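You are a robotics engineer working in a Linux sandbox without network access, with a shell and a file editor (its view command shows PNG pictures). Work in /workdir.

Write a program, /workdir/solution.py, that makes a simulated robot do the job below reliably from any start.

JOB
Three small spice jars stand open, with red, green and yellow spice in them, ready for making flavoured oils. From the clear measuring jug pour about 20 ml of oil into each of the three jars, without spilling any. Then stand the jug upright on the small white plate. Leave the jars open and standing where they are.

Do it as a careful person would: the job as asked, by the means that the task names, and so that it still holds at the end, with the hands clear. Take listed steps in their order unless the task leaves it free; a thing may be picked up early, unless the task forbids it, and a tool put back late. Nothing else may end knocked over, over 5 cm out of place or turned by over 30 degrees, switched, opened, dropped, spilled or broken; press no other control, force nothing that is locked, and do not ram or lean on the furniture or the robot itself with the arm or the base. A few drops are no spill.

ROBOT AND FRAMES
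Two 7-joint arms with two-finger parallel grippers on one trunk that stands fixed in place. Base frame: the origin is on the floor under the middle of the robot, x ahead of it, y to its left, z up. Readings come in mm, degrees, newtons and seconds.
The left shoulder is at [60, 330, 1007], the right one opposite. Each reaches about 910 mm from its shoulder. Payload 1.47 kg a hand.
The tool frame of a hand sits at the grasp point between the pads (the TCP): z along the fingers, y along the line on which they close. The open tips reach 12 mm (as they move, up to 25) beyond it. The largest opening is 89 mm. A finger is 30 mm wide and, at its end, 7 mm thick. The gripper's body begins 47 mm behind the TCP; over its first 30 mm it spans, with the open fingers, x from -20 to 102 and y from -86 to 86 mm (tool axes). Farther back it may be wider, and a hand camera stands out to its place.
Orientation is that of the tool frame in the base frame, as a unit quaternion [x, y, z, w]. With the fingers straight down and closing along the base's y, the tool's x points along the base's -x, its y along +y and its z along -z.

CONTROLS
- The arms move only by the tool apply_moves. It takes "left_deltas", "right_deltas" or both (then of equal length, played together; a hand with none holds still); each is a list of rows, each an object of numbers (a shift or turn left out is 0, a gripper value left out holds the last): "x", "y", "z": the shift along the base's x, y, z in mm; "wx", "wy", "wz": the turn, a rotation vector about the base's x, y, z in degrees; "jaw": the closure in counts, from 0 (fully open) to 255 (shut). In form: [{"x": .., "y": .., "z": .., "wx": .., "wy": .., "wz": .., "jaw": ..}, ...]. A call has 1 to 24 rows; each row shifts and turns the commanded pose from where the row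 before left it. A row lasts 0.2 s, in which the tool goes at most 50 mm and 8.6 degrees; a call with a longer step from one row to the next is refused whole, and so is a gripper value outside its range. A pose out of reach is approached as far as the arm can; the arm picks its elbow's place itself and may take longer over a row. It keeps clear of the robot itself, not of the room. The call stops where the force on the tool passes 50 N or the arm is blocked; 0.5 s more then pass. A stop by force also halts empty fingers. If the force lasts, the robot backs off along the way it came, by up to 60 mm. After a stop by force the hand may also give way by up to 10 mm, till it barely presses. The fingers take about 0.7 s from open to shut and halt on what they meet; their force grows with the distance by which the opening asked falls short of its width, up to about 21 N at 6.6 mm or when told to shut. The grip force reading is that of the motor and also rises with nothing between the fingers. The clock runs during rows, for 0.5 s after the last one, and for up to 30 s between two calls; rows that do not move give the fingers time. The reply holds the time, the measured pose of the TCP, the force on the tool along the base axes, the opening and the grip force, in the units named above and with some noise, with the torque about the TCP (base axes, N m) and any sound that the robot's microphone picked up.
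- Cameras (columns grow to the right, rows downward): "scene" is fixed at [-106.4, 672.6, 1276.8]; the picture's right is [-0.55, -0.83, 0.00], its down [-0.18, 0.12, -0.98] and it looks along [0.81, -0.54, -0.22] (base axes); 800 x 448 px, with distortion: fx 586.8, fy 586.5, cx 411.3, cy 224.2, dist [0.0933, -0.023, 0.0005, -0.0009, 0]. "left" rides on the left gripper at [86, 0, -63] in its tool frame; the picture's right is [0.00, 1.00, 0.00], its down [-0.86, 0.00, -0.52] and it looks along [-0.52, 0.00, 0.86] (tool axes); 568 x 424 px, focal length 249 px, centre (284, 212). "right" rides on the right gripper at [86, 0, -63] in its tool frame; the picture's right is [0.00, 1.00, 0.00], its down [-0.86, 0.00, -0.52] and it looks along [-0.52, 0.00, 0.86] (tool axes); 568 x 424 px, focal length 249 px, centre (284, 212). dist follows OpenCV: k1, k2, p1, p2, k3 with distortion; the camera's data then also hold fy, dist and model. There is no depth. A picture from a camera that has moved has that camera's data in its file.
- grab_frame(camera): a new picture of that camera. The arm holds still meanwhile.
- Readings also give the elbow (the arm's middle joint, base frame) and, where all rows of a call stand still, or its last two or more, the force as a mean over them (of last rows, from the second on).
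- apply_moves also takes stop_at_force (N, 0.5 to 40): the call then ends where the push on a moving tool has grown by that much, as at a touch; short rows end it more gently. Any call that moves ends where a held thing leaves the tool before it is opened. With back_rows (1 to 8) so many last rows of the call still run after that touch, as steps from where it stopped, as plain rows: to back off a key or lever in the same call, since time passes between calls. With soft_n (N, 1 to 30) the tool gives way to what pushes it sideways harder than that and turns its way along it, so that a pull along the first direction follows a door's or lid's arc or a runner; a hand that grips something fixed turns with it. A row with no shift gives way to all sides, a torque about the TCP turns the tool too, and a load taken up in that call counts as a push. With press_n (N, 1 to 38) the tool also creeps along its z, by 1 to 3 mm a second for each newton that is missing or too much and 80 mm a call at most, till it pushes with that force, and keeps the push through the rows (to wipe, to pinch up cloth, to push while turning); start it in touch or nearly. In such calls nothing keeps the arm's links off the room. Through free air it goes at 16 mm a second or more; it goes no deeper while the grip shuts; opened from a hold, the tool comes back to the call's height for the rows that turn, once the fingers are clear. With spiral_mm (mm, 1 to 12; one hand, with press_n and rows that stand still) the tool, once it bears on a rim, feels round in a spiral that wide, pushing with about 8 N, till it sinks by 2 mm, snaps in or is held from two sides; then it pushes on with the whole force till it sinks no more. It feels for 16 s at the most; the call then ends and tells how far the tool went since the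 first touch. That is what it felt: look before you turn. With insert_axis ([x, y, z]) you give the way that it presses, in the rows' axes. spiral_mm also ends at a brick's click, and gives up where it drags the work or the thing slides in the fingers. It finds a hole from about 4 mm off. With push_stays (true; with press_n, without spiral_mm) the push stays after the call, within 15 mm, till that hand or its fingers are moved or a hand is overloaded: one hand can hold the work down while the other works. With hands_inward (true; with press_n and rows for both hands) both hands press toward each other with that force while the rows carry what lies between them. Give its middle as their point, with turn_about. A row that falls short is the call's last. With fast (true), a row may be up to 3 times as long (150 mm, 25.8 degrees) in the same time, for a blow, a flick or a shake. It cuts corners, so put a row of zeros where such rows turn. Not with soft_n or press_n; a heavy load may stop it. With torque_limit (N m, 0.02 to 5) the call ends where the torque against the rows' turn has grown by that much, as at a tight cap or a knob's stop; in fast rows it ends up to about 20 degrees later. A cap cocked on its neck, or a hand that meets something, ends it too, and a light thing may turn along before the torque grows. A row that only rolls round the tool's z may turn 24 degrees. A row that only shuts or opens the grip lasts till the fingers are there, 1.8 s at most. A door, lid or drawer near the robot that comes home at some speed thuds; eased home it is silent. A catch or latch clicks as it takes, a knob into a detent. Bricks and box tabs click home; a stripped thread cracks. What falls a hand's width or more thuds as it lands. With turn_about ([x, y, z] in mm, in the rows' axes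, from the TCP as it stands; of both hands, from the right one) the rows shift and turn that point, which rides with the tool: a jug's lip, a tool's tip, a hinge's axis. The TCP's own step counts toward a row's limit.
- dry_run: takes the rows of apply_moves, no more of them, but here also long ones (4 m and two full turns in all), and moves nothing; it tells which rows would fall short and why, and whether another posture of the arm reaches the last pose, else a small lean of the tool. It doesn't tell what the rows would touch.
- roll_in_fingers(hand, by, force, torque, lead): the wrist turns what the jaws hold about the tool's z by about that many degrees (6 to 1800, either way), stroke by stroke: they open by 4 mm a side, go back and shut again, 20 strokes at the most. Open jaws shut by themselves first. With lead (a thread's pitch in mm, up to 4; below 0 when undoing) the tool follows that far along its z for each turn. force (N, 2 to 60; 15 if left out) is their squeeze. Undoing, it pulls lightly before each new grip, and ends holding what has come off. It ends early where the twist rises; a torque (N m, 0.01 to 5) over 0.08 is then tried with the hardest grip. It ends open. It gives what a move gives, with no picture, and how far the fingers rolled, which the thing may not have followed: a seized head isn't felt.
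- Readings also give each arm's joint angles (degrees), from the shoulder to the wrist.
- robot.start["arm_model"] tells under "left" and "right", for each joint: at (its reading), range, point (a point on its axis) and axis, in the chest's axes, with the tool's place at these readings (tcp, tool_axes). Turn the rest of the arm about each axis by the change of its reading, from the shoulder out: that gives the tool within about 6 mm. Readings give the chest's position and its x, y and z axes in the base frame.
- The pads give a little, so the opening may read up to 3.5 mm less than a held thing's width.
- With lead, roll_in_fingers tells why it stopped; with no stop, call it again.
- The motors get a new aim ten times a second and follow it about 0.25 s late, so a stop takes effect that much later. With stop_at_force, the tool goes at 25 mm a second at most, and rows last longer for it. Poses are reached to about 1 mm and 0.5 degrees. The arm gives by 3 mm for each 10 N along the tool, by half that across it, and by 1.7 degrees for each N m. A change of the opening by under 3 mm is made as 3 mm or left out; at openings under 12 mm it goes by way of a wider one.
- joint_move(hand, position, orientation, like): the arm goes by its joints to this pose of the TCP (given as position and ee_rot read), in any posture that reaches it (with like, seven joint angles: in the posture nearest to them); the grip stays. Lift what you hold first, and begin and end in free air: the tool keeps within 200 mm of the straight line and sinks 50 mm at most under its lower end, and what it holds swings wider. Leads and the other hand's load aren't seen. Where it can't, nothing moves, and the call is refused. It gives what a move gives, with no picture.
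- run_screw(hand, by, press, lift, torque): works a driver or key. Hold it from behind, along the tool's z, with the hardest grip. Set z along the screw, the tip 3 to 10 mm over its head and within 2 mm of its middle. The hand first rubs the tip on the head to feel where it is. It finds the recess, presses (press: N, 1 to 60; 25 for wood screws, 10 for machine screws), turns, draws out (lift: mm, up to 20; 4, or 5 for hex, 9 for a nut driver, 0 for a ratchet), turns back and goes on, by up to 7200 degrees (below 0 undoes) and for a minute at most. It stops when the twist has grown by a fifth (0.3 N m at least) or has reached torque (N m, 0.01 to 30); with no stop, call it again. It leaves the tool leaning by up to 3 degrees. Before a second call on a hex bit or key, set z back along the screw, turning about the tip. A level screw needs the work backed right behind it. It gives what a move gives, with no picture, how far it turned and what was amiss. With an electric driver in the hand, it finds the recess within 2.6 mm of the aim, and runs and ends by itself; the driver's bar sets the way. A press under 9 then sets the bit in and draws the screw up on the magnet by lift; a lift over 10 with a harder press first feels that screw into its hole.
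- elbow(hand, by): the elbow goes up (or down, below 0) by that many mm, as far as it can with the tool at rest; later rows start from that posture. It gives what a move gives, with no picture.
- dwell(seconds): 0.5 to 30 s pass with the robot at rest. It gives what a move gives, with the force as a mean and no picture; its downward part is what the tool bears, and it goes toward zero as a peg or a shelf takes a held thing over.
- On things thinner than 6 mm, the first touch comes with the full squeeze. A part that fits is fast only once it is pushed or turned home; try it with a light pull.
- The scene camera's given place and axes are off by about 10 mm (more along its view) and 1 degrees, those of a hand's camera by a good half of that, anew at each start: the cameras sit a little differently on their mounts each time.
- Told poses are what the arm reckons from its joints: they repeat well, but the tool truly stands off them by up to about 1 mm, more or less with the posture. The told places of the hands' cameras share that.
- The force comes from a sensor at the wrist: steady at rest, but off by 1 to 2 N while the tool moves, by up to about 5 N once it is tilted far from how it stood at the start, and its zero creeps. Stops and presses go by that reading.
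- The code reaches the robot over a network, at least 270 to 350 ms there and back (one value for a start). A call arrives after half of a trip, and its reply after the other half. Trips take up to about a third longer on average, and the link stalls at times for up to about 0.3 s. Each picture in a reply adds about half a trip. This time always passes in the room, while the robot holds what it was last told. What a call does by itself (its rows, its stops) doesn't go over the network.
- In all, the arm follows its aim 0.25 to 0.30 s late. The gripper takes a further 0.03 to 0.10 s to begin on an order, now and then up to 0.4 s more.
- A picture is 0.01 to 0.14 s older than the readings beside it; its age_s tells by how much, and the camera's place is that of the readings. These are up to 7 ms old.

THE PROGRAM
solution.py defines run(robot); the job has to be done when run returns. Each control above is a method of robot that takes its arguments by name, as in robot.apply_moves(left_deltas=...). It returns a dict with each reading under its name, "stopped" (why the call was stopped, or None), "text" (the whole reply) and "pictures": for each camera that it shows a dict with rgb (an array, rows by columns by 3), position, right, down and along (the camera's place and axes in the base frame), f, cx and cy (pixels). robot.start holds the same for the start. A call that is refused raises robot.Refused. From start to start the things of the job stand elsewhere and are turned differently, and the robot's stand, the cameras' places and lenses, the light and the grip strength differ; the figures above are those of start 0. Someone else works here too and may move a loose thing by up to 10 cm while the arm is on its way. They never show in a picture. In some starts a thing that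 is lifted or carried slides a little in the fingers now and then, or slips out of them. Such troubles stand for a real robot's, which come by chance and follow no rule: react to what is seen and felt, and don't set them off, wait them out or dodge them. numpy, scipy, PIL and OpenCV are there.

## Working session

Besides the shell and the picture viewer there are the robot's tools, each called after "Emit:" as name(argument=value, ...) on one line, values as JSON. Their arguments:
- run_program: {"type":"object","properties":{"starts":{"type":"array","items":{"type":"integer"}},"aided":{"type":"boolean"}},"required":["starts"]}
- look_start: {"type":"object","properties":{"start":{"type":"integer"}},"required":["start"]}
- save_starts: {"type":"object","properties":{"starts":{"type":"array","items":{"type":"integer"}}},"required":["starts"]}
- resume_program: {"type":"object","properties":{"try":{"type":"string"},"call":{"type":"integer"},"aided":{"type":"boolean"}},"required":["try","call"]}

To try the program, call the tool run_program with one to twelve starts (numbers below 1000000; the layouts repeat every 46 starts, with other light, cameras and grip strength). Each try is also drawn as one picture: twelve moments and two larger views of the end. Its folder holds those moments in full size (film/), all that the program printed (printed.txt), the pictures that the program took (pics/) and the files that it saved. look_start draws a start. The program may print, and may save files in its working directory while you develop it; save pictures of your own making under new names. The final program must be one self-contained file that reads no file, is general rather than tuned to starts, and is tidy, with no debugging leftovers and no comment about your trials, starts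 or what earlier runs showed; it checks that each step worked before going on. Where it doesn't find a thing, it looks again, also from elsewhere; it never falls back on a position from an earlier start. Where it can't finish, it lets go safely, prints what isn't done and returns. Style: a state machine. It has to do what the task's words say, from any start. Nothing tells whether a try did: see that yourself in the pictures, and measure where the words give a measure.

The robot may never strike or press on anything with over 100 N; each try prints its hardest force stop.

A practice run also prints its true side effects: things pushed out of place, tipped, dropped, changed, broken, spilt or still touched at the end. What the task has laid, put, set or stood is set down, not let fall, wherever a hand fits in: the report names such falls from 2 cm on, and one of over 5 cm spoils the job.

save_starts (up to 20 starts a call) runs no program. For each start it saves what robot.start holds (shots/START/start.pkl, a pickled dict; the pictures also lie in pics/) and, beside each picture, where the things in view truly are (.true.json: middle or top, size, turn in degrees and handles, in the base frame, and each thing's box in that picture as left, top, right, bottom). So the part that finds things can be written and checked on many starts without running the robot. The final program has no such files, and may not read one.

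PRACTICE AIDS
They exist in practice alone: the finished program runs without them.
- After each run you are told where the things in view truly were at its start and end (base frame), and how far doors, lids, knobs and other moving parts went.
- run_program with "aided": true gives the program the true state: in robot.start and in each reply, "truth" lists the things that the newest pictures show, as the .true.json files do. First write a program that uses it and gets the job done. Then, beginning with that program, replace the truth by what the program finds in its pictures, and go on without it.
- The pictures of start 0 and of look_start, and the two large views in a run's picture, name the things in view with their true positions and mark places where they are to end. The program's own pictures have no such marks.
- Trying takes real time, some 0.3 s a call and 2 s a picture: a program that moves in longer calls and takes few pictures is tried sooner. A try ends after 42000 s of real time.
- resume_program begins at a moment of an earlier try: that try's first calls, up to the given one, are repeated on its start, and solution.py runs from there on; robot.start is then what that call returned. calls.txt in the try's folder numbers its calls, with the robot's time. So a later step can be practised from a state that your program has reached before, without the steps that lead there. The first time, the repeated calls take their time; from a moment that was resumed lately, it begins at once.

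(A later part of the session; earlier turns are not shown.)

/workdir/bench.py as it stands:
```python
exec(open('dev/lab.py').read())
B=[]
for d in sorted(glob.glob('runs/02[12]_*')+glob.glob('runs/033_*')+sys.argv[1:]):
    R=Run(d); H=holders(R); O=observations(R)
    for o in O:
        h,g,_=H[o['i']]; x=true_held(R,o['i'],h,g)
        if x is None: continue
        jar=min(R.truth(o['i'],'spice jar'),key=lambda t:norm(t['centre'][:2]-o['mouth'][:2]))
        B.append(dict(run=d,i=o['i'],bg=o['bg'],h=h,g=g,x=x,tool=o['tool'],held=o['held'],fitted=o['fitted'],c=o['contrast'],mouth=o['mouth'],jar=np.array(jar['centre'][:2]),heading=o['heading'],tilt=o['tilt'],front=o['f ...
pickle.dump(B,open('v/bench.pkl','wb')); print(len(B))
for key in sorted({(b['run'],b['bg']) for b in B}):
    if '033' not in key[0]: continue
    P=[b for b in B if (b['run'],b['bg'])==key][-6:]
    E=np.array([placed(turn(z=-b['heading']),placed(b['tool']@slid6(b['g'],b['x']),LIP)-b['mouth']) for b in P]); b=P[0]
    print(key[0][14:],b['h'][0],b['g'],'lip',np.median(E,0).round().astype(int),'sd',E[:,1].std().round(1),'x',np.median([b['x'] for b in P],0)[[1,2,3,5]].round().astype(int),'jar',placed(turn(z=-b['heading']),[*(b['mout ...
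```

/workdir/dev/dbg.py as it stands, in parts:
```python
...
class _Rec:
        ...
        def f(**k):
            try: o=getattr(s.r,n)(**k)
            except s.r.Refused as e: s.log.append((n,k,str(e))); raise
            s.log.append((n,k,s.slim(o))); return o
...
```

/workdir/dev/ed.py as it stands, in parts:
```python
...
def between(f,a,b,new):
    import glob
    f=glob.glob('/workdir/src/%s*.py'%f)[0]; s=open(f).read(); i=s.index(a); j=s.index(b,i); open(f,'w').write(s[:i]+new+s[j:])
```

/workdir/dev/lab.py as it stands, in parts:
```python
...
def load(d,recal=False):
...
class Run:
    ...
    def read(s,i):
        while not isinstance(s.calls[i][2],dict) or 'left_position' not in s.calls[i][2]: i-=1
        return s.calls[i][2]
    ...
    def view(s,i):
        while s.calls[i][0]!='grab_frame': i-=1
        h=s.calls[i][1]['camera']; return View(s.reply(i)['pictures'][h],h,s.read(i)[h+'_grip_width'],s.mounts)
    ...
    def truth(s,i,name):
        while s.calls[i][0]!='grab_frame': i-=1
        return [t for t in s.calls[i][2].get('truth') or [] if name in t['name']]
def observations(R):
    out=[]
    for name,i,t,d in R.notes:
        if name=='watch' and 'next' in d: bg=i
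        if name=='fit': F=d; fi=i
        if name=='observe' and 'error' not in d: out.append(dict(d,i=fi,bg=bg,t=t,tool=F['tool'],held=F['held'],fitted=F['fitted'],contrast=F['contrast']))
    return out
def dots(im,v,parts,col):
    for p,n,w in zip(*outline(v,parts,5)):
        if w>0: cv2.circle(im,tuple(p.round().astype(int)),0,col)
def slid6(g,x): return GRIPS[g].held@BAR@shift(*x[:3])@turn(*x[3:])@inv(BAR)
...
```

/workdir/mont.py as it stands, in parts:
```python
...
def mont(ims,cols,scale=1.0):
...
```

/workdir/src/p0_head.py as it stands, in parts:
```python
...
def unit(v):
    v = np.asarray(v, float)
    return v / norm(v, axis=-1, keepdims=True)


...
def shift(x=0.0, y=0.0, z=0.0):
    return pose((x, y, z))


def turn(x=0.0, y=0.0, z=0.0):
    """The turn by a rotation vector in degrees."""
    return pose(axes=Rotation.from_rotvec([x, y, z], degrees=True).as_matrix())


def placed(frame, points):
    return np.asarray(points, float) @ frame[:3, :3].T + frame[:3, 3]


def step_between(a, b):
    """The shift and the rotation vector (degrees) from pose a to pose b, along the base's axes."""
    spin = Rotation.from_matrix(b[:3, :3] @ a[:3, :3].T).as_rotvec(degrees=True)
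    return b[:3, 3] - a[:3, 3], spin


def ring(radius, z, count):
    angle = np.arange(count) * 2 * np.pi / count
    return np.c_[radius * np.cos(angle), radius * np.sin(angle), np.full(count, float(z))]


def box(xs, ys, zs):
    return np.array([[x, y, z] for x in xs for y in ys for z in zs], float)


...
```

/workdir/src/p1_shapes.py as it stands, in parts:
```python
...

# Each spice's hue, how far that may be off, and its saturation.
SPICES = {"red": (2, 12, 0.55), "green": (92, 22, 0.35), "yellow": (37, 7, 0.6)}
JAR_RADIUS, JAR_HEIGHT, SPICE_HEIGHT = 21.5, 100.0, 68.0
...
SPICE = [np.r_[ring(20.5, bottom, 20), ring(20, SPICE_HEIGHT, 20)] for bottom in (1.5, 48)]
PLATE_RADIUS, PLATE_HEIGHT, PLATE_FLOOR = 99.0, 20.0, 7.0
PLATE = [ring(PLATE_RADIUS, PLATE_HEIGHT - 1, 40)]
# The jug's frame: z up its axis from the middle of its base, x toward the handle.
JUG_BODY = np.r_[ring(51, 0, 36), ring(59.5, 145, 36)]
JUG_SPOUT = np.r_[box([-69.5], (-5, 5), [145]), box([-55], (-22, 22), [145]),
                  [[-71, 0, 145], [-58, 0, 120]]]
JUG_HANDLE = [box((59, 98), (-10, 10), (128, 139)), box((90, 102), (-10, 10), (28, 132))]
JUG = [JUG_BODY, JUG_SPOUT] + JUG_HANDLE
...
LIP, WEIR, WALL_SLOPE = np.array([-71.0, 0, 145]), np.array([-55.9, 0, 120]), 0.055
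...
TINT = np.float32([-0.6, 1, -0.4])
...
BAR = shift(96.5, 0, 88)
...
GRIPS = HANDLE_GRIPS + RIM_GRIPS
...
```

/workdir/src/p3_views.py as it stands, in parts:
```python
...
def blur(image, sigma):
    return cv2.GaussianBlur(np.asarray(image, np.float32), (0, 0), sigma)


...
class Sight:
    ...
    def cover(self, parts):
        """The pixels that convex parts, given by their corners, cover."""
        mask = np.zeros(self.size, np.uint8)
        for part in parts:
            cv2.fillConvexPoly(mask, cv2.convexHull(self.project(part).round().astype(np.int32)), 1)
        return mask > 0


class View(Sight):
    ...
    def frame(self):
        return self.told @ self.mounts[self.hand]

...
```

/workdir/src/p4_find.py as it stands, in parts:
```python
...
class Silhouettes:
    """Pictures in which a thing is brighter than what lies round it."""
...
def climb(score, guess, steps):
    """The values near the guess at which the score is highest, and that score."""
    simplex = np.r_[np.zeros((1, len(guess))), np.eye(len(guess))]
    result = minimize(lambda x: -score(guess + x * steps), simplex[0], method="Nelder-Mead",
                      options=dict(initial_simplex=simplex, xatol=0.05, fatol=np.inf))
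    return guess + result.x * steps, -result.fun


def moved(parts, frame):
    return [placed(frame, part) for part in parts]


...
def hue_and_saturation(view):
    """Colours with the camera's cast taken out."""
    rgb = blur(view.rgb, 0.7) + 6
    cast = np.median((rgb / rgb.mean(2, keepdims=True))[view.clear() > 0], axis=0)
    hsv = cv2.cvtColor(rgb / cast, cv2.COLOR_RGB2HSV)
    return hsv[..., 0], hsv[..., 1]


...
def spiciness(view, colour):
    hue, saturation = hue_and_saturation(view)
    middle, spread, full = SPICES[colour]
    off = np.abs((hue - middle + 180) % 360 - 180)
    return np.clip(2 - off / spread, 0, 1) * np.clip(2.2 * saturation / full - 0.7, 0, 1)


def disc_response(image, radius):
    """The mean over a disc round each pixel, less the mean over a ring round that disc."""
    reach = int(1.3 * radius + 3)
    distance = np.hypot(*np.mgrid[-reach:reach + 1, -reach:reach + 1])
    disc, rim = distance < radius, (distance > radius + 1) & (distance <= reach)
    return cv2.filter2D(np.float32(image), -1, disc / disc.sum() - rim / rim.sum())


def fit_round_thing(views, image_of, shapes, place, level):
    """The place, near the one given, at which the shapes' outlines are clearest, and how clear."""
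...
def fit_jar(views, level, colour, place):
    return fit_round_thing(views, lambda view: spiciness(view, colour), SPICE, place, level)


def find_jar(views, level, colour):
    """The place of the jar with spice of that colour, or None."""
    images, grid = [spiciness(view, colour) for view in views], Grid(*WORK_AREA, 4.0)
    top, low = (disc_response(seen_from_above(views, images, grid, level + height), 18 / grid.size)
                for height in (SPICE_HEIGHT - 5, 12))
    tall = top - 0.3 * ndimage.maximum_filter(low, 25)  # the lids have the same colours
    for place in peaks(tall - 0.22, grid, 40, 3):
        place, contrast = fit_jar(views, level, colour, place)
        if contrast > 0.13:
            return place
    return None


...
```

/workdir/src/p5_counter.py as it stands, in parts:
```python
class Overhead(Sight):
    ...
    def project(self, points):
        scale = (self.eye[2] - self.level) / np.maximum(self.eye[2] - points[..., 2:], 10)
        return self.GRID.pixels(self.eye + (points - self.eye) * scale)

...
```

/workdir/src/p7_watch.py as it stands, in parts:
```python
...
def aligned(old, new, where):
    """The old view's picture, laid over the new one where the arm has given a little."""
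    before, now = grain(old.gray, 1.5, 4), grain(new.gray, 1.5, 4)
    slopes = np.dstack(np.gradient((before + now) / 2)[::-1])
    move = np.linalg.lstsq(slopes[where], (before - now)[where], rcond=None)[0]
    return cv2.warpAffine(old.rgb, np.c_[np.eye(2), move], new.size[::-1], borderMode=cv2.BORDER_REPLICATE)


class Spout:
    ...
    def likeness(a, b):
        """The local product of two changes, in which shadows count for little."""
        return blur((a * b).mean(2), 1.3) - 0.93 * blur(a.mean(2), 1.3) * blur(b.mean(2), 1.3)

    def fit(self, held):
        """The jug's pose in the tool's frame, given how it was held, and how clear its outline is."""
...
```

```bash
cd /workdir && cat > fb.py <<'EOF'
exec(open('dev/lab.py').read())
B=pickle.load(open('v/bench.pkl','rb')); RUNS={}
def pours(tag=''):
    for key in sorted({(b['run'],b['bg']) for b in B if re.search(tag,b['run'])}):
        if key[0] not in RUNS: RUNS[key[0]]=Run(key[0])
        P=[b for b in B if (b['run'],b['bg'])==key]
        for k,b in enumerate(P):
            near=[c['x'] for c in P[max(0,k-3):k+4] if abs(c['x'][2]-b['x'][2])<1.6]; b['xs']=np.median(near,0)
        yield RUNS[key[0]],P
def liperr(b,held): return placed(turn(z=-b['heading']),placed(b['tool']@held,LIP)-placed(b['tool']@slid6(b['g'],b['xs']),LIP))
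def test(cls,tag='',quiet=False):
    rows=[]; t=time.time()
    for R,P in pours(tag):
        bg=R.view(P[0]['bg'])
        for k in sorted({0,min(len(P)//2,12),min(len(P)-1,21)}):
            b=P[k]; nominal=GRIPS[b['g']].held
            s=cls(R.view(b['i']),bg,b['tool'],nominal); f,c=s.fit(nominal); e=liperr(b,f)
            rows.append((*e,c,abs(b['xs'][2])>3))
            if not quiet and (norm(e[:2]-[-2,0])>6.5 or c<0.07): print(b['run'][5:],b['i'],k,e.round().astype(int),'c%.2f'%c,b['xs'][[1,2,3,5]].round().astype(int))
    A=np.array(rows)
    for m in (0,1): print('slid' if m else 'firm',(A[:,4]==m).sum(),'mean',A[A[:,4]==m,:4].mean(0).round(2),'sd',A[A[:,4]==m,:4].std(0).round(2))
    print('s/fit %.2f'%((time.time()-t)/len(A)))
if sys.argv[0]=='fb.py': test(Spout,*sys.argv[1:])
EOF
python3 fb.py
```

```text
021_start11 172 0 [-2  3  1] c0.04 [0 0 0 1]
021_start11 208 12 [0 2 0] c0.06 [1 1 0 1]
021_start11 235 21 [ 1  2 -1] c0.05 [1 1 0 1]
022_start11 83 0 [-1  0  1] c0.02 [0 0 0 0]
022_start11 119 12 [-4  4  2] c0.03 [0 0 0 1]
022_start11 146 21 [-3  3  2] c0.04 [0 0 0 1]
022_start44 153 21 [-8  5  4] c0.08 [ -4 -10   2   3]
022_start7 328 12 [-2 -1  1] c0.07 [1 0 0 0]
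033_start0 190 0 [ 0 -1  0] c0.07 [0 0 0 1]
033_start14 192 0 [-10   7   7] c0.08 [ -5 -11   5   4]
033_start15 185 0 [ 6 -7 -7] c0.13 [-8 -5 -5 -2]
033_start18 173 0 [-14  44  10] c0.01 [-12 -18  15   6]
033_start32 105 15 [-1  7  1] c0.11 [ -4 -12   6   2]
033_start32 150 0 [-2  7  3] c0.11 [ -3 -10   2   3]
033_start32 158 3 [-1  7  2] c0.13 [ -3 -10   2   3]
033_start32 167 6 [-1  7  2] c0.13 [ -3 -10   2   3]
033_start32 183 0 [-8  9  6] c0.10 [ -4 -12   5   3]
033_start32 192 3 [-3  5  2] c0.07 [ -4 -12   5   3]
033_start32 201 6 [-4  5  2] c0.06 [ -4 -11   5   3]
033_start5 86 0 [-7  5  4] c0.03 [ -3 -10   2   5]
033_start5 122 12 [-3  8  1] c0.03 [ -3 -10   3   4]
033_start5 148 21 [-2  7  0] c0.03 [ -3 -10   3   4]
033_start5 216 0 [-13   5   8] c0.02 [ -5 -13   9   4]
033_start5 229 5 [-4 -9  2] c0.03 [-11 -16  -2   0]
033_start5 241 9 [-16   3   2] c0.01 [-11 -15  -2   0]
033_start5 258 0 [-15  -6   9] c0.02 [-12 -16   2   1]
033_start5 268 4 [-5 -3  2] c0.03 [-12 -16   3   1]
033_start5 280 8 [-16   5   2] c0.02 [-12 -16   3   1]
033_start8 112 0 [-5  2  4] c0.03 [-12  -6  -7  -2]
033_start8 119 3 [-7  3  2] c0.05 [-12  -6  -6  -2]
033_start8 128 6 [-5  5  2] c0.05 [-12  -6  -4  -2]
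033_start9 123 3 [-1  7  1] c0.10 [ -5 -12   6   3]
033_start9 132 6 [-1  8  1] c0.10 [ -5 -12   7   3]
033_start9 185 3 [-1  7  0] c0.13 [-3 -8  1  5]
033_start9 194 6 [-1  7  0] c0.14 [-3 -8  1  5]
firm 112 mean [-1.4   0.57  0.68  0.13] sd [1.05 1.49 0.69 0.05]
slid 80 mean [-3.26  2.91  1.71  0.1 ] sd [3.81 6.04 2.14 0.05]
s/fit 0.11
```

```bash
cd /workdir && cat > t39.py <<'EOF'
exec(open('fb.py').read())
class S2(Spout):
    RIM=0.03; SC=[0.7,4,5,4,3]; PEN=0.003
    def __init__(self, view, background, tool, held):
        self.view, self.tool = view, tool
        clear = view.clear(moved(self.HAND, tool)) > 0
        jug = view.cover(moved(JUG, tool @ held))
        now, before = blur(view.rgb, 0.8) + 5, blur(aligned(background, view, clear & ~jug), 0.8) + 5
        before *= np.median((now / before)[clear & ~jug], axis=0)
        veiled = 0.6 * before + np.median((now - 0.6 * before)[clear & jug], axis=0).clip(10)
        change, expected = np.log(now / before), np.log(veiled / before)
        power = self.likeness(expected, expected)
        haze = np.clip(self.likeness(change, expected) / (power + 1e-4), -1, 1.3)
        sure = power / (power + 4e-4)
        self.green = (change - 0.7 * expected) @ TINT
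        lum=change.mean(2)
        rim = np.clip(np.abs(lum-blur(lum,2.5))/self.RIM,0,1)
        self.haze=sure*haze+(1-sure)*(rim+ self.GR*np.clip(blur(change@TINT,1.2)/0.015,-1,1)); self.sure=np.float32(clear)
    GR=0.0
    def fit(self, held):
        def slid(x):
            return held @ BAR @ shift(*x[:3]) @ turn(x[3], 0, x[4]) @ inv(BAR)
        def score(x):
            doubt = self.PEN * np.log1p((x / self.SC) ** 2) + (x / [30, 160, 160, 110, 60]) ** 2
            return edges.contrast(moved(JUG[:2], self.tool @ slid(x))) - doubt.sum()
        x = None
        for width in (6.0, 3.5, 2.0):
            edges = Silhouettes([self.view], [self.haze], [self.sure], width)
            if x is None: x=max((np.array([0,a,z,-a/2,-a/2]) for a in range(-12,13,2) for z in range(-18,7,6)),key=score)
            x, contrast = climb(score, x, width * np.array([0.2, 0.7, 0.7, 0.5,0.4]))
        return slid(x), edges.contrast(moved(JUG[:2], self.tool @ slid(x)))
if sys.argv[0]=='t39.py': test(S2)
EOF
python3 t39.py
```

```text
033_start14 192 0 [-9  3  6] c0.22 [ -5 -11   5   4]
033_start15 185 0 [ 2 -8 -4] c0.24 [-8 -5 -5 -2]
033_start5 229 5 [ -4 -12   2] c0.19 [-11 -16  -2   0]
033_start5 241 9 [ -3 -14   2] c0.17 [-11 -15  -2   0]
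033_start5 258 0 [-8 -7  3] c0.20 [-12 -16   2   1]
033_start8 144 0 [ 1  7 -1] c0.32 [ -7 -10 -10  -3]
firm 112 mean [-1.56  0.28  0.82  0.24] sd [1.07 1.77 0.84 0.04]
slid 80 mean [-1.97 -0.02  1.16  0.24] sd [2.16 3.51 1.42 0.05]
s/fit 0.14
```

```bash
cd /workdir && cat > t40.py <<'EOF'
exec(open('t39.py').read())
out=[]
for a in sys.argv[1:]:
    tag,i=a.split(':')
    for R,P in pours(tag+'$'):
        for b in P:
            if b['i']==int(i):
                v=R.view(b['i']); n=GRIPS[b['g']].held; s=S2(v,R.view(b['bg']),b['tool'],n); f,c=s.fit(n)
                im=cv2.cvtColor(np.uint8(np.clip(100+s.haze*110*s.sure,0,255)),8)
                dots(im,v,moved(JUG[:2],b['tool']@slid6(b['g'],b['xs'])),(0,255,0)); dots(im,v,moved(JUG[:2],b['tool']@f),(0,0,255))
                c=v.project(placed(b['tool']@f,[[-30,0,145]]))[0].astype(int); x0=np.clip(c[0]-150,0,568-300); y0=np.clip(c[1]-110,0,200); sl=np.s_[y0:y0+220,x0:x0+300]
                out.append(cv2.resize(im[sl],None,fx=1.8,fy=1.8))
                D=inv(BAR)@inv(n)@f@BAR; print(a,D[:3,3].round(1),step_between(np.eye(4),D)[1].round(1))
cv2.imwrite('v/a.png',mont(out,min(3,len(out))))
EOF
python3 t40.py 033_start14:192 033_start15:185 033_start5:229 033_start5:258 033_start8:144 022_start11:83
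```

```text
033_start14:192 [-0.7 -5.7 -1.7] [4.2 0.  2.9]
033_start15:185 [-1.6 -4.8 -9.4] [ 4.5  0.  -1.5]
033_start5:229 [ -0.1 -11.8 -10.8] [ 3.6 -0.   2.3]
033_start5:258 [-1.8 -9.6 -8.6] [10.4  0.   1.6]
033_start8:144 [ -1.1   2.2 -14.5] [-2.   0.  -5.1]
022_start11:83 [-0.4  1.1  1.8] [ 1.  -0.  -0.3]
```

View /workdir/v/a.png

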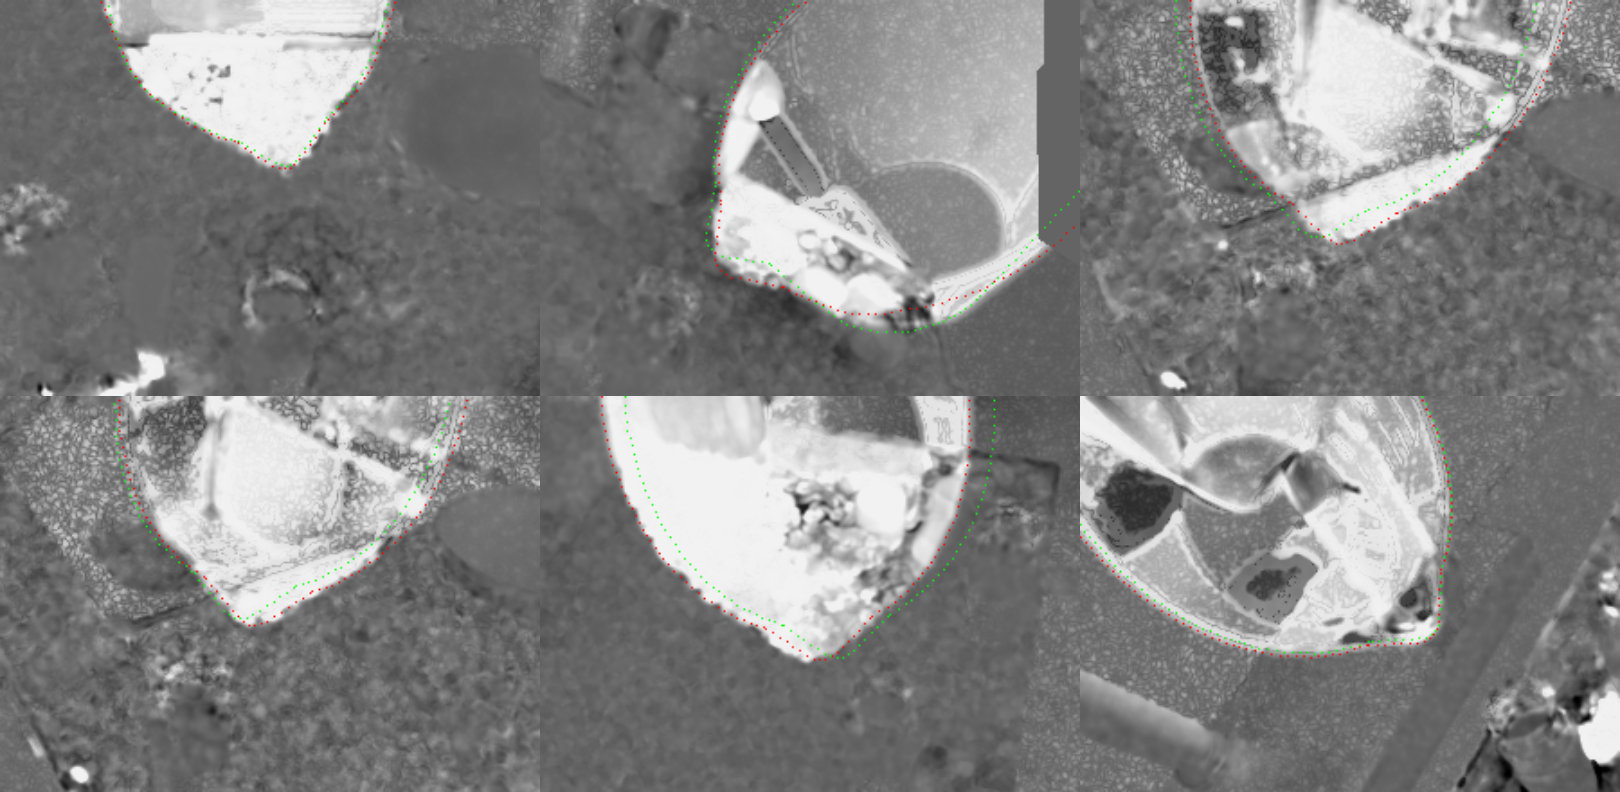

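```bash
cd /workdir && cat > t41.py <<'EOF'
exec(open('t39.py').read())
D=[]
for R,P in pours():
    bg=R.view(P[0]['bg'])
    for k in (0,len(P)-1):
        b=P[k]; n=GRIPS[b['g']].held
        if abs(b['xs'][2])<2.5 and b['tilt']<76:
            s=S2(R.view(b['i']),bg,b['tool'],n); D.append((Silhouettes([s.view],[s.haze],[s.sure],2.0),b['tool']@slid6(b['g'],b['xs']*[1,1,1,0,0,1])))
print(len(D))
def model(p):
    return [np.r_[ring(51,0,36),ring(p[0],145,48)],np.r_[box([-p[1]],(-5,5),[145]),box([-55],(-p[2],p[2]),[145]),[[-p[3],0,145],[-58,0,120]]]]
p=np.array([59.5,69.5,22,71]); X=np.zeros((len(D),3))
F=lambda J,x:J@shift(x[0],x[1],0)@turn(z=x[2])
for it in range(6):
    for k,(e,J) in enumerate(D): X[k]=climb(lambda x:e.contrast(moved(model(p),F(J,x))),X[k],1.0)[0]
    p,c=climb(lambda p:np.mean([e.contrast(moved(model(p),F(J,x))) for (e,J),x in zip(D,X)]),p,1.0); print(p.round(2),round(c,4),X.mean(0).round(2),X.std(0).round(2))
EOF
python3 t41.py
```

```text
70
[59.55 70.34 23.71 69.97] 0.2353 [-0.72  0.27  0.87] [0.94 1.17 1.72]
[59.62 70.73 23.91 70.55] 0.2376 [-0.44  0.26  0.64] [0.88 1.16 1.56]
[59.67 70.99 24.06 70.58] 0.2395 [-0.25  0.27  0.64] [0.89 1.16 1.47]
[59.72 71.14 24.16 71.05] 0.24 [-0.15  0.26  0.65] [0.86 1.15 1.45]
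[59.76 71.18 24.27 70.92] 0.2402 [-0.05  0.26  0.6 ] [0.84 1.14 1.44]
[59.76 71.18 24.27 70.92] 0.2404 [0.01 0.24 0.55] [0.84 1.13 1.43]
```

```bash
cd /workdir && python3 - <<'EOF'
from dev.ed import *
sub('p1','ring(59.5, 145, 36)]','ring(59.8, 145, 48)]')
sub('p1','''JUG_SPOUT = np.r_[box([-69.5], (-5, 5), [145]), box([-55], (-22, 22), [145]),
                  [[-71, 0, 145], [-58, 0, 120]]]''','''JUG_SPOUT = np.r_[box([-71], (-5, 5), [145]), box([-55], (-24, 24), [145]), [[-58, 0, 120]]]''')
EOF
cat > t42.py <<'EOF'
exec(open('t39.py').read())
class S3(S2):
    PEN=0.005; SC=[0.7,2,3,3,1.5]; Q=[30,100,200,110,60]; W=(6.0,3.5,2.0)
    def fit(self, held):
        def slid(x):
            return held @ BAR @ shift(*x[:3]) @ turn(x[3], 0, x[4]) @ inv(BAR)
        def score(x):
            doubt = self.PEN * np.log1p(((x / self.SC) ** 2).sum()) + ((x / self.Q) ** 2).sum()
            return edges.contrast(moved(JUG[:2], self.tool @ slid(x))) - doubt
        x = None
        for width in self.W:
            edges = Silhouettes([self.view], [self.haze], [self.sure], width)
            if x is None: x=max((np.array([0,a,z,-a/2,-a/2]) for a in range(-12,13,2) for z in range(-18,7,6)),key=score)
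            x, contrast = climb(score, x, width * np.array([0.2, 0.7, 1.2, 0.5,0.4]))
        return slid(x), edges.contrast(moved(JUG[:2], self.tool @ slid(x)))
if sys.argv[0]=='t42.py':
    test(S2); test(S3)
    S3.W=(6,3.5,2,2); test(S3)
    S3.W=(6,3.5,2,1.5); test(S3)
EOF
python3 t42.py
```

```text
022_start13 259 0 [ 5 -1 -4] c0.20 [-1 -5  0  1]
033_start15 185 0 [ 3 -8 -3] c0.24 [-8 -5 -5 -2]
033_start5 229 5 [ -3 -13   2] c0.20 [-11 -16  -2   0]
033_start5 241 9 [ -2 -14   2] c0.18 [-11 -15  -2   0]
033_start5 258 0 [-4 -7  2] c0.21 [-12 -16   2   1]
firm 112 mean [-0.47  0.16  0.49  0.24] sd [1.01 1.69 0.8  0.04]
slid 80 mean [-0.74 -0.08  0.77  0.25] sd [2.1  3.32 1.42 0.06]
s/fit 0.18
022_start13 259 0 [ 6 -1 -4] c0.20 [-1 -5  0  1]
033_start15 185 0 [ 3 -8 -4] c0.24 [-8 -5 -5 -2]
033_start5 229 5 [ -3 -13   2] c0.20 [-11 -16  -2   0]
033_start5 241 9 [ -2 -14   2] c0.18 [-11 -15  -2   0]
033_start5 258 0 [-5 -8  2] c0.21 [-12 -16   2   1]
033_start5 268 4 [-3 -7  2] c0.20 [-12 -16   3   1]
033_start5 280 8 [-1 -7  0] c0.19 [-12 -16   3   1]
033_start8 144 0 [ 3  8 -3] c0.34 [ -7 -10 -10  -3]
firm 112 mean [-0.53  0.42  0.53  0.24] sd [0.92 1.69 0.7  0.04]
slid 80 mean [-0.58 -0.34  0.57  0.25] sd [2.19 3.52 1.56 0.06]
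s/fit 0.17
022_start13 259 0 [ 6 -1 -5] c0.20 [-1 -5  0  1]
033_start15 185 0 [ 3 -8 -4] c0.24 [-8 -5 -5 -2]
033_start5 229 5 [ -3 -13   2] c0.20 [-11 -16  -2   0]
033_start5 241 9 [ -2 -14   2] c0.18 [-11 -15  -2   0]
033_start5 258 0 [-5 -8  2] c0.21 [-12 -16   2   1]
033_start5 268 4 [-3 -7  2] c0.20 [-12 -16   3   1]
033_start5 280 8 [-1 -7  0] c0.18 [-12 -16   3   1]
033_start8 144 0 [ 3  8 -3] c0.34 [ -7 -10 -10  -3]
firm 112 mean [-0.52  0.43  0.52  0.24] sd [0.93 1.69 0.7  0.04]
slid 80 mean [-0.54 -0.29  0.55  0.25] sd [2.18 3.49 1.58 0.06]
s/fit 0.20
022_start13 259 0 [ 6 -1 -5] c0.16 [-1 -5  0  1]
033_start15 185 0 [ 4 -8 -4] c0.20 [-8 -5 -5 -2]
033_start5 229 5 [ -3 -14   2] c0.17 [-11 -16  -2   0]
033_start5 241 9 [ -1 -14   2] c0.15 [-11 -15  -2   0]
033_start5 258 0 [-5 -8  2] c0.18 [-12 -16   2   1]
033_start5 268 4 [-3 -7  2] c0.17 [-12 -16   3   1]
033_start5 280 8 [-1 -7  1] c0.16 [-12 -16   3   1]
033_start8 128 6 [ 5 -1 -1] c0.12 [-12  -6  -4  -2]
033_start8 144 0 [ 3  9 -3] c0.29 [ -7 -10 -10  -3]
firm 112 mean [-0.6   0.47  0.59  0.21] sd [0.93 1.7  0.71 0.04]
slid 80 mean [-0.53 -0.28  0.6   0.21] sd [2.21 3.5  1.57 0.05]
s/fit 0.20
```

```bash
cd /workdir && python3 - <<'EOF'
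from dev.ed import *
between('p7','        self.haze = np.clip(self.likeness','    @staticmethod','''        haze = np.clip(self.likeness(change, expected) / (power + 1e-4), -1, 1.3)
        rim = np.minimum(np.abs(change.mean(2) - blur(change.mean(2), 2.5)) / 0.03, 1)
        sure = power / (power + 4e-4)  # before a plain grey only the rim shows, as a thin line
        self.clear, self.glass = clear, sure * haze + (1 - sure) * rim
        self.green = (change - 0.7 * expected) @ TINT

''')
between('p7','        def slid(x):','    def front','''        def slid(x):
            return held @ BAR @ shift(*x[:3]) @ turn(x[3], 0, x[4]) @ inv(BAR)

        def contrast(x):
            return edges.contrast(moved(JUG[:2], self.tool @ slid(x)))

        def score(x):
            doubt = 0.003 * np.log1p((x / [0.7, 4, 5, 4, 3]) ** 2) + (x / [30, 160, 160, 110, 60]) ** 2
            return contrast(x) - doubt.sum()

        guesses = np.array([[0, aside, down, -aside / 2, -aside / 2]
                            for aside in range(-12, 13, 2) for down in range(-18, 7, 6)])
        for width in (6.0, 3.5, 2.0):
            edges = Silhouettes([self.view], [self.glass], [self.clear], width)
            steps = width * np.array([0.2, 0.7, 0.7, 0.5, 0.4])
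            guesses = [climb(score, max(guesses, key=score), steps)[0]]
        return slid(guesses[0]), contrast(guesses[0])

''')
EOF
cat > t43.py <<'EOF'
exec(open('dev/lab.py').read())
D=[]
for d in sorted(glob.glob('runs/02[12]_*')+glob.glob('runs/03[23]_*')):
    R=Run(d); S=[n[3]['jars'] for n in R.notes if n[0]=='survey' and 'next' in n[3]][0]
    for name,i,t,n in R.notes:
        if name=='watch' and n.get('next')=='POUR':
            c=n['todo'][0]; v=R.view(i); T=np.array(min(R.truth(i,'spice jar'),key=lambda t:norm(t['centre'][:2]-n['jars'][c]))['centre'][:2])
            D.append((d[5:],c,v,n['level'],T,S[c]))
def rel(v,T,p):
    u=unit(T-v.frame[:2,3]); return np.array([(p-T)@u,(p-T)@[-u[1],u[0]]])
if sys.argv[0]=='t43.py':
  for col in SPICES:
    E=np.array([[*rel(v,T,fit_jar([v],z,c,T)[0]),*(s-T)] for d,c,v,z,T,s in D if c==col]); E=E[np.abs(E).max(1)<20]
    print(col,len(E),E.mean(0).round(1),E.std(0).round(1),np.abs(E).max(0).round(1))
  out=[]
  for d,c,v,z,T,s in D[-36:][::2]:
    p=v.project(np.array([[*T,z+60]]))[0].astype(int); im=cv2.resize(v.rgb[p[1]-60:p[1]+60,p[0]-48:p[0]+48,::-1],None,fx=3,fy=3,interpolation=cv2.INTER_CUBIC)
    for r,h in ((17,100),(20,68),(20.5,1.5)):
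        for q in (v.project(ring(r,h,24)+[*T,z])-p+[48.5,60.5])*3: cv2.circle(im,tuple(q.astype(int)),0,(255,255,0))
    out.append(im)
  cv2.imwrite('v/a.png',mont(out,6))
EOF
python3 t43.py
```

```text
red 36 [ 2.   0.7 -0.9  0.1] [1.4 1.  0.9 0.8] [6.3 3.2 2.4 2. ]
green 31 [-1.2  0.7 -1.7 -0.4] [1.5 1.9 1.5 1.1] [3.8 7.5 4.9 2.9]
yellow 32 [ 2.3  0.5 -0.4 -0.5] [1.5 1.2 1.  0.9] [7.  2.5 2.3 3.4]
```

View /workdir/v/a.png

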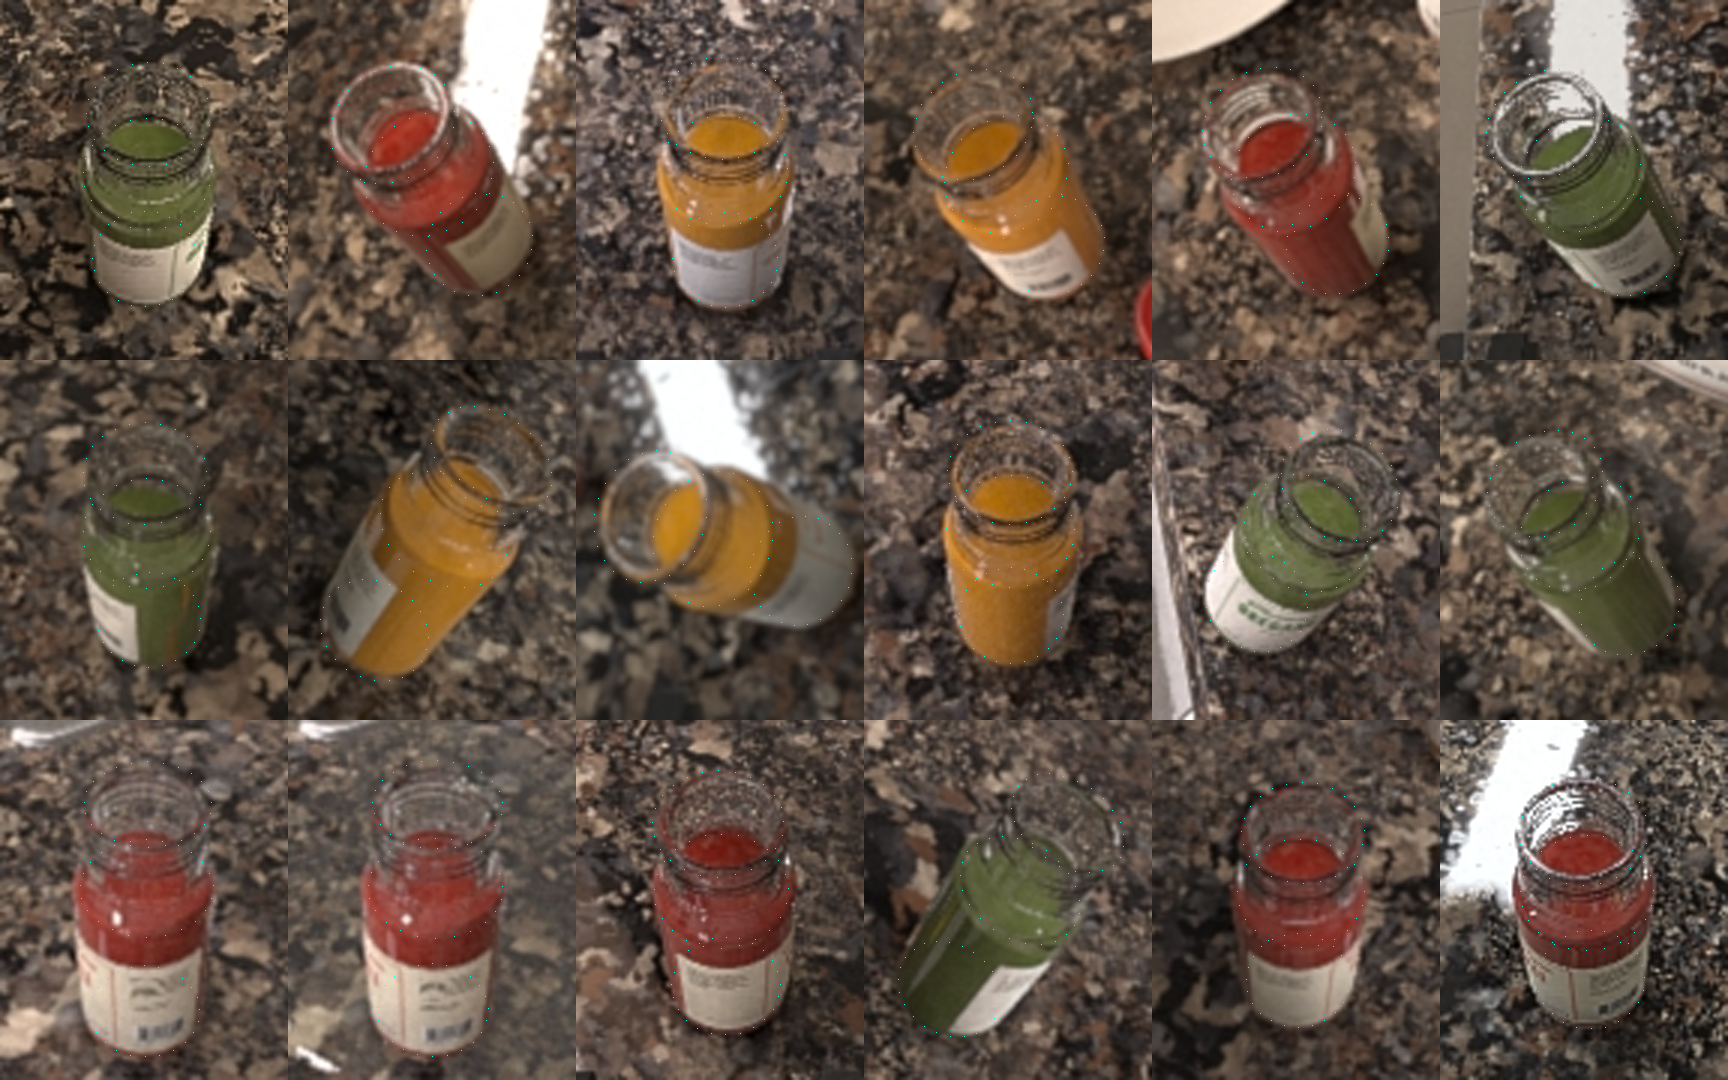

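```bash
cd /workdir && python3 - <<'EOF'
from dev.ed import *
between('p1',"# Each spice's hue","PLATE_RADIUS, PLATE_HEIGHT",'''Spice = namedtuple("Spice", "hue hue_spread saturation height")
SPICES = {"red": Spice(2, 12, 0.55, 70), "green": Spice(92, 22, 0.35, 66.5),
          "yellow": Spice(37, 7, 0.6, 70)}
JAR_RADIUS, JAR_HEIGHT, LABEL_HEIGHT = 21.5, 100.0, 48.0
''')
between('p4',"    hue, saturation = hue_and_saturation(view)\n    middle","def disc_response",'''    spice, (hue, saturation) = SPICES[colour], hue_and_saturation(view)
    off = np.abs((hue - spice.hue + 180) % 360 - 180) / spice.hue_spread
    return np.clip(2 - off, 0, 1) * np.clip(2.2 * saturation / spice.saturation - 0.7, 0, 1)


''')
sub('p4',"    return fit_round_thing(views, lambda view: spiciness(view, colour), SPICE, place, level)",'''    shapes = [np.r_[ring(20.5, bottom, 20), ring(20, SPICES[colour].height, 20)]
              for bottom in (1.5, LABEL_HEIGHT)]
    return fit_round_thing(views, lambda view: spiciness(view, colour), shapes, place, level)''')
sub('p4',"(SPICE_HEIGHT - 5, 12)","(SPICES[colour].height - 5, 12)")
EOF
python3 t43.py
```

```text
red 36 [ 1.   0.7 -0.9  0.1] [1.4 1.  0.9 0.8] [5.  3.2 2.4 2. ]
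green 31 [-0.1  0.6 -1.7 -0.4] [1.3 1.9 1.5 1.1] [2.6 7.4 4.9 2.9]
yellow 32 [ 1.3  0.5 -0.4 -0.5] [1.6 1.1 1.  0.9] [6.  2.5 2.3 3.4]
```

```bash
cd /workdir && python3 - <<'EOF'
from dev.ed import *
sub('p7','turn(x[3], 0, x[4])','turn(x=x[3]) @ turn(z=x[4])')
EOF
cat > t44.py <<'EOF'
exec(open('dev/lab.py').read())
out=[]
for a in sys.argv[1:]:
    d,ii=a.split(':'); R=Run(d); O=observations(R)
    for i in ii.split(','):
        o=O[int(i)]; v=R.view(o['i']); b=R.view(o['bg'])
        c=v.project(o['mouth'][None])[0].astype(int); sl=np.s_[c[1]-70:c[1]+80,c[0]-50:c[0]+50]
        df=np.uint8(np.clip(128+(v.rgb.astype(float)-b.rgb*np.median(v.gray/(b.gray+1)))*3,0,255))[...,::-1]
        out.append(cv2.resize(np.vstack([v.rgb[...,::-1][sl],df[sl]]),None,fx=2.6,fy=2.6,interpolation=cv2.INTER_CUBIC))
cv2.imwrite('v/a.png',mont(out,len(out)))
EOF
python3 t44.py 033_start32:11,15,18,22,25,29
```

```text
(no output)
```

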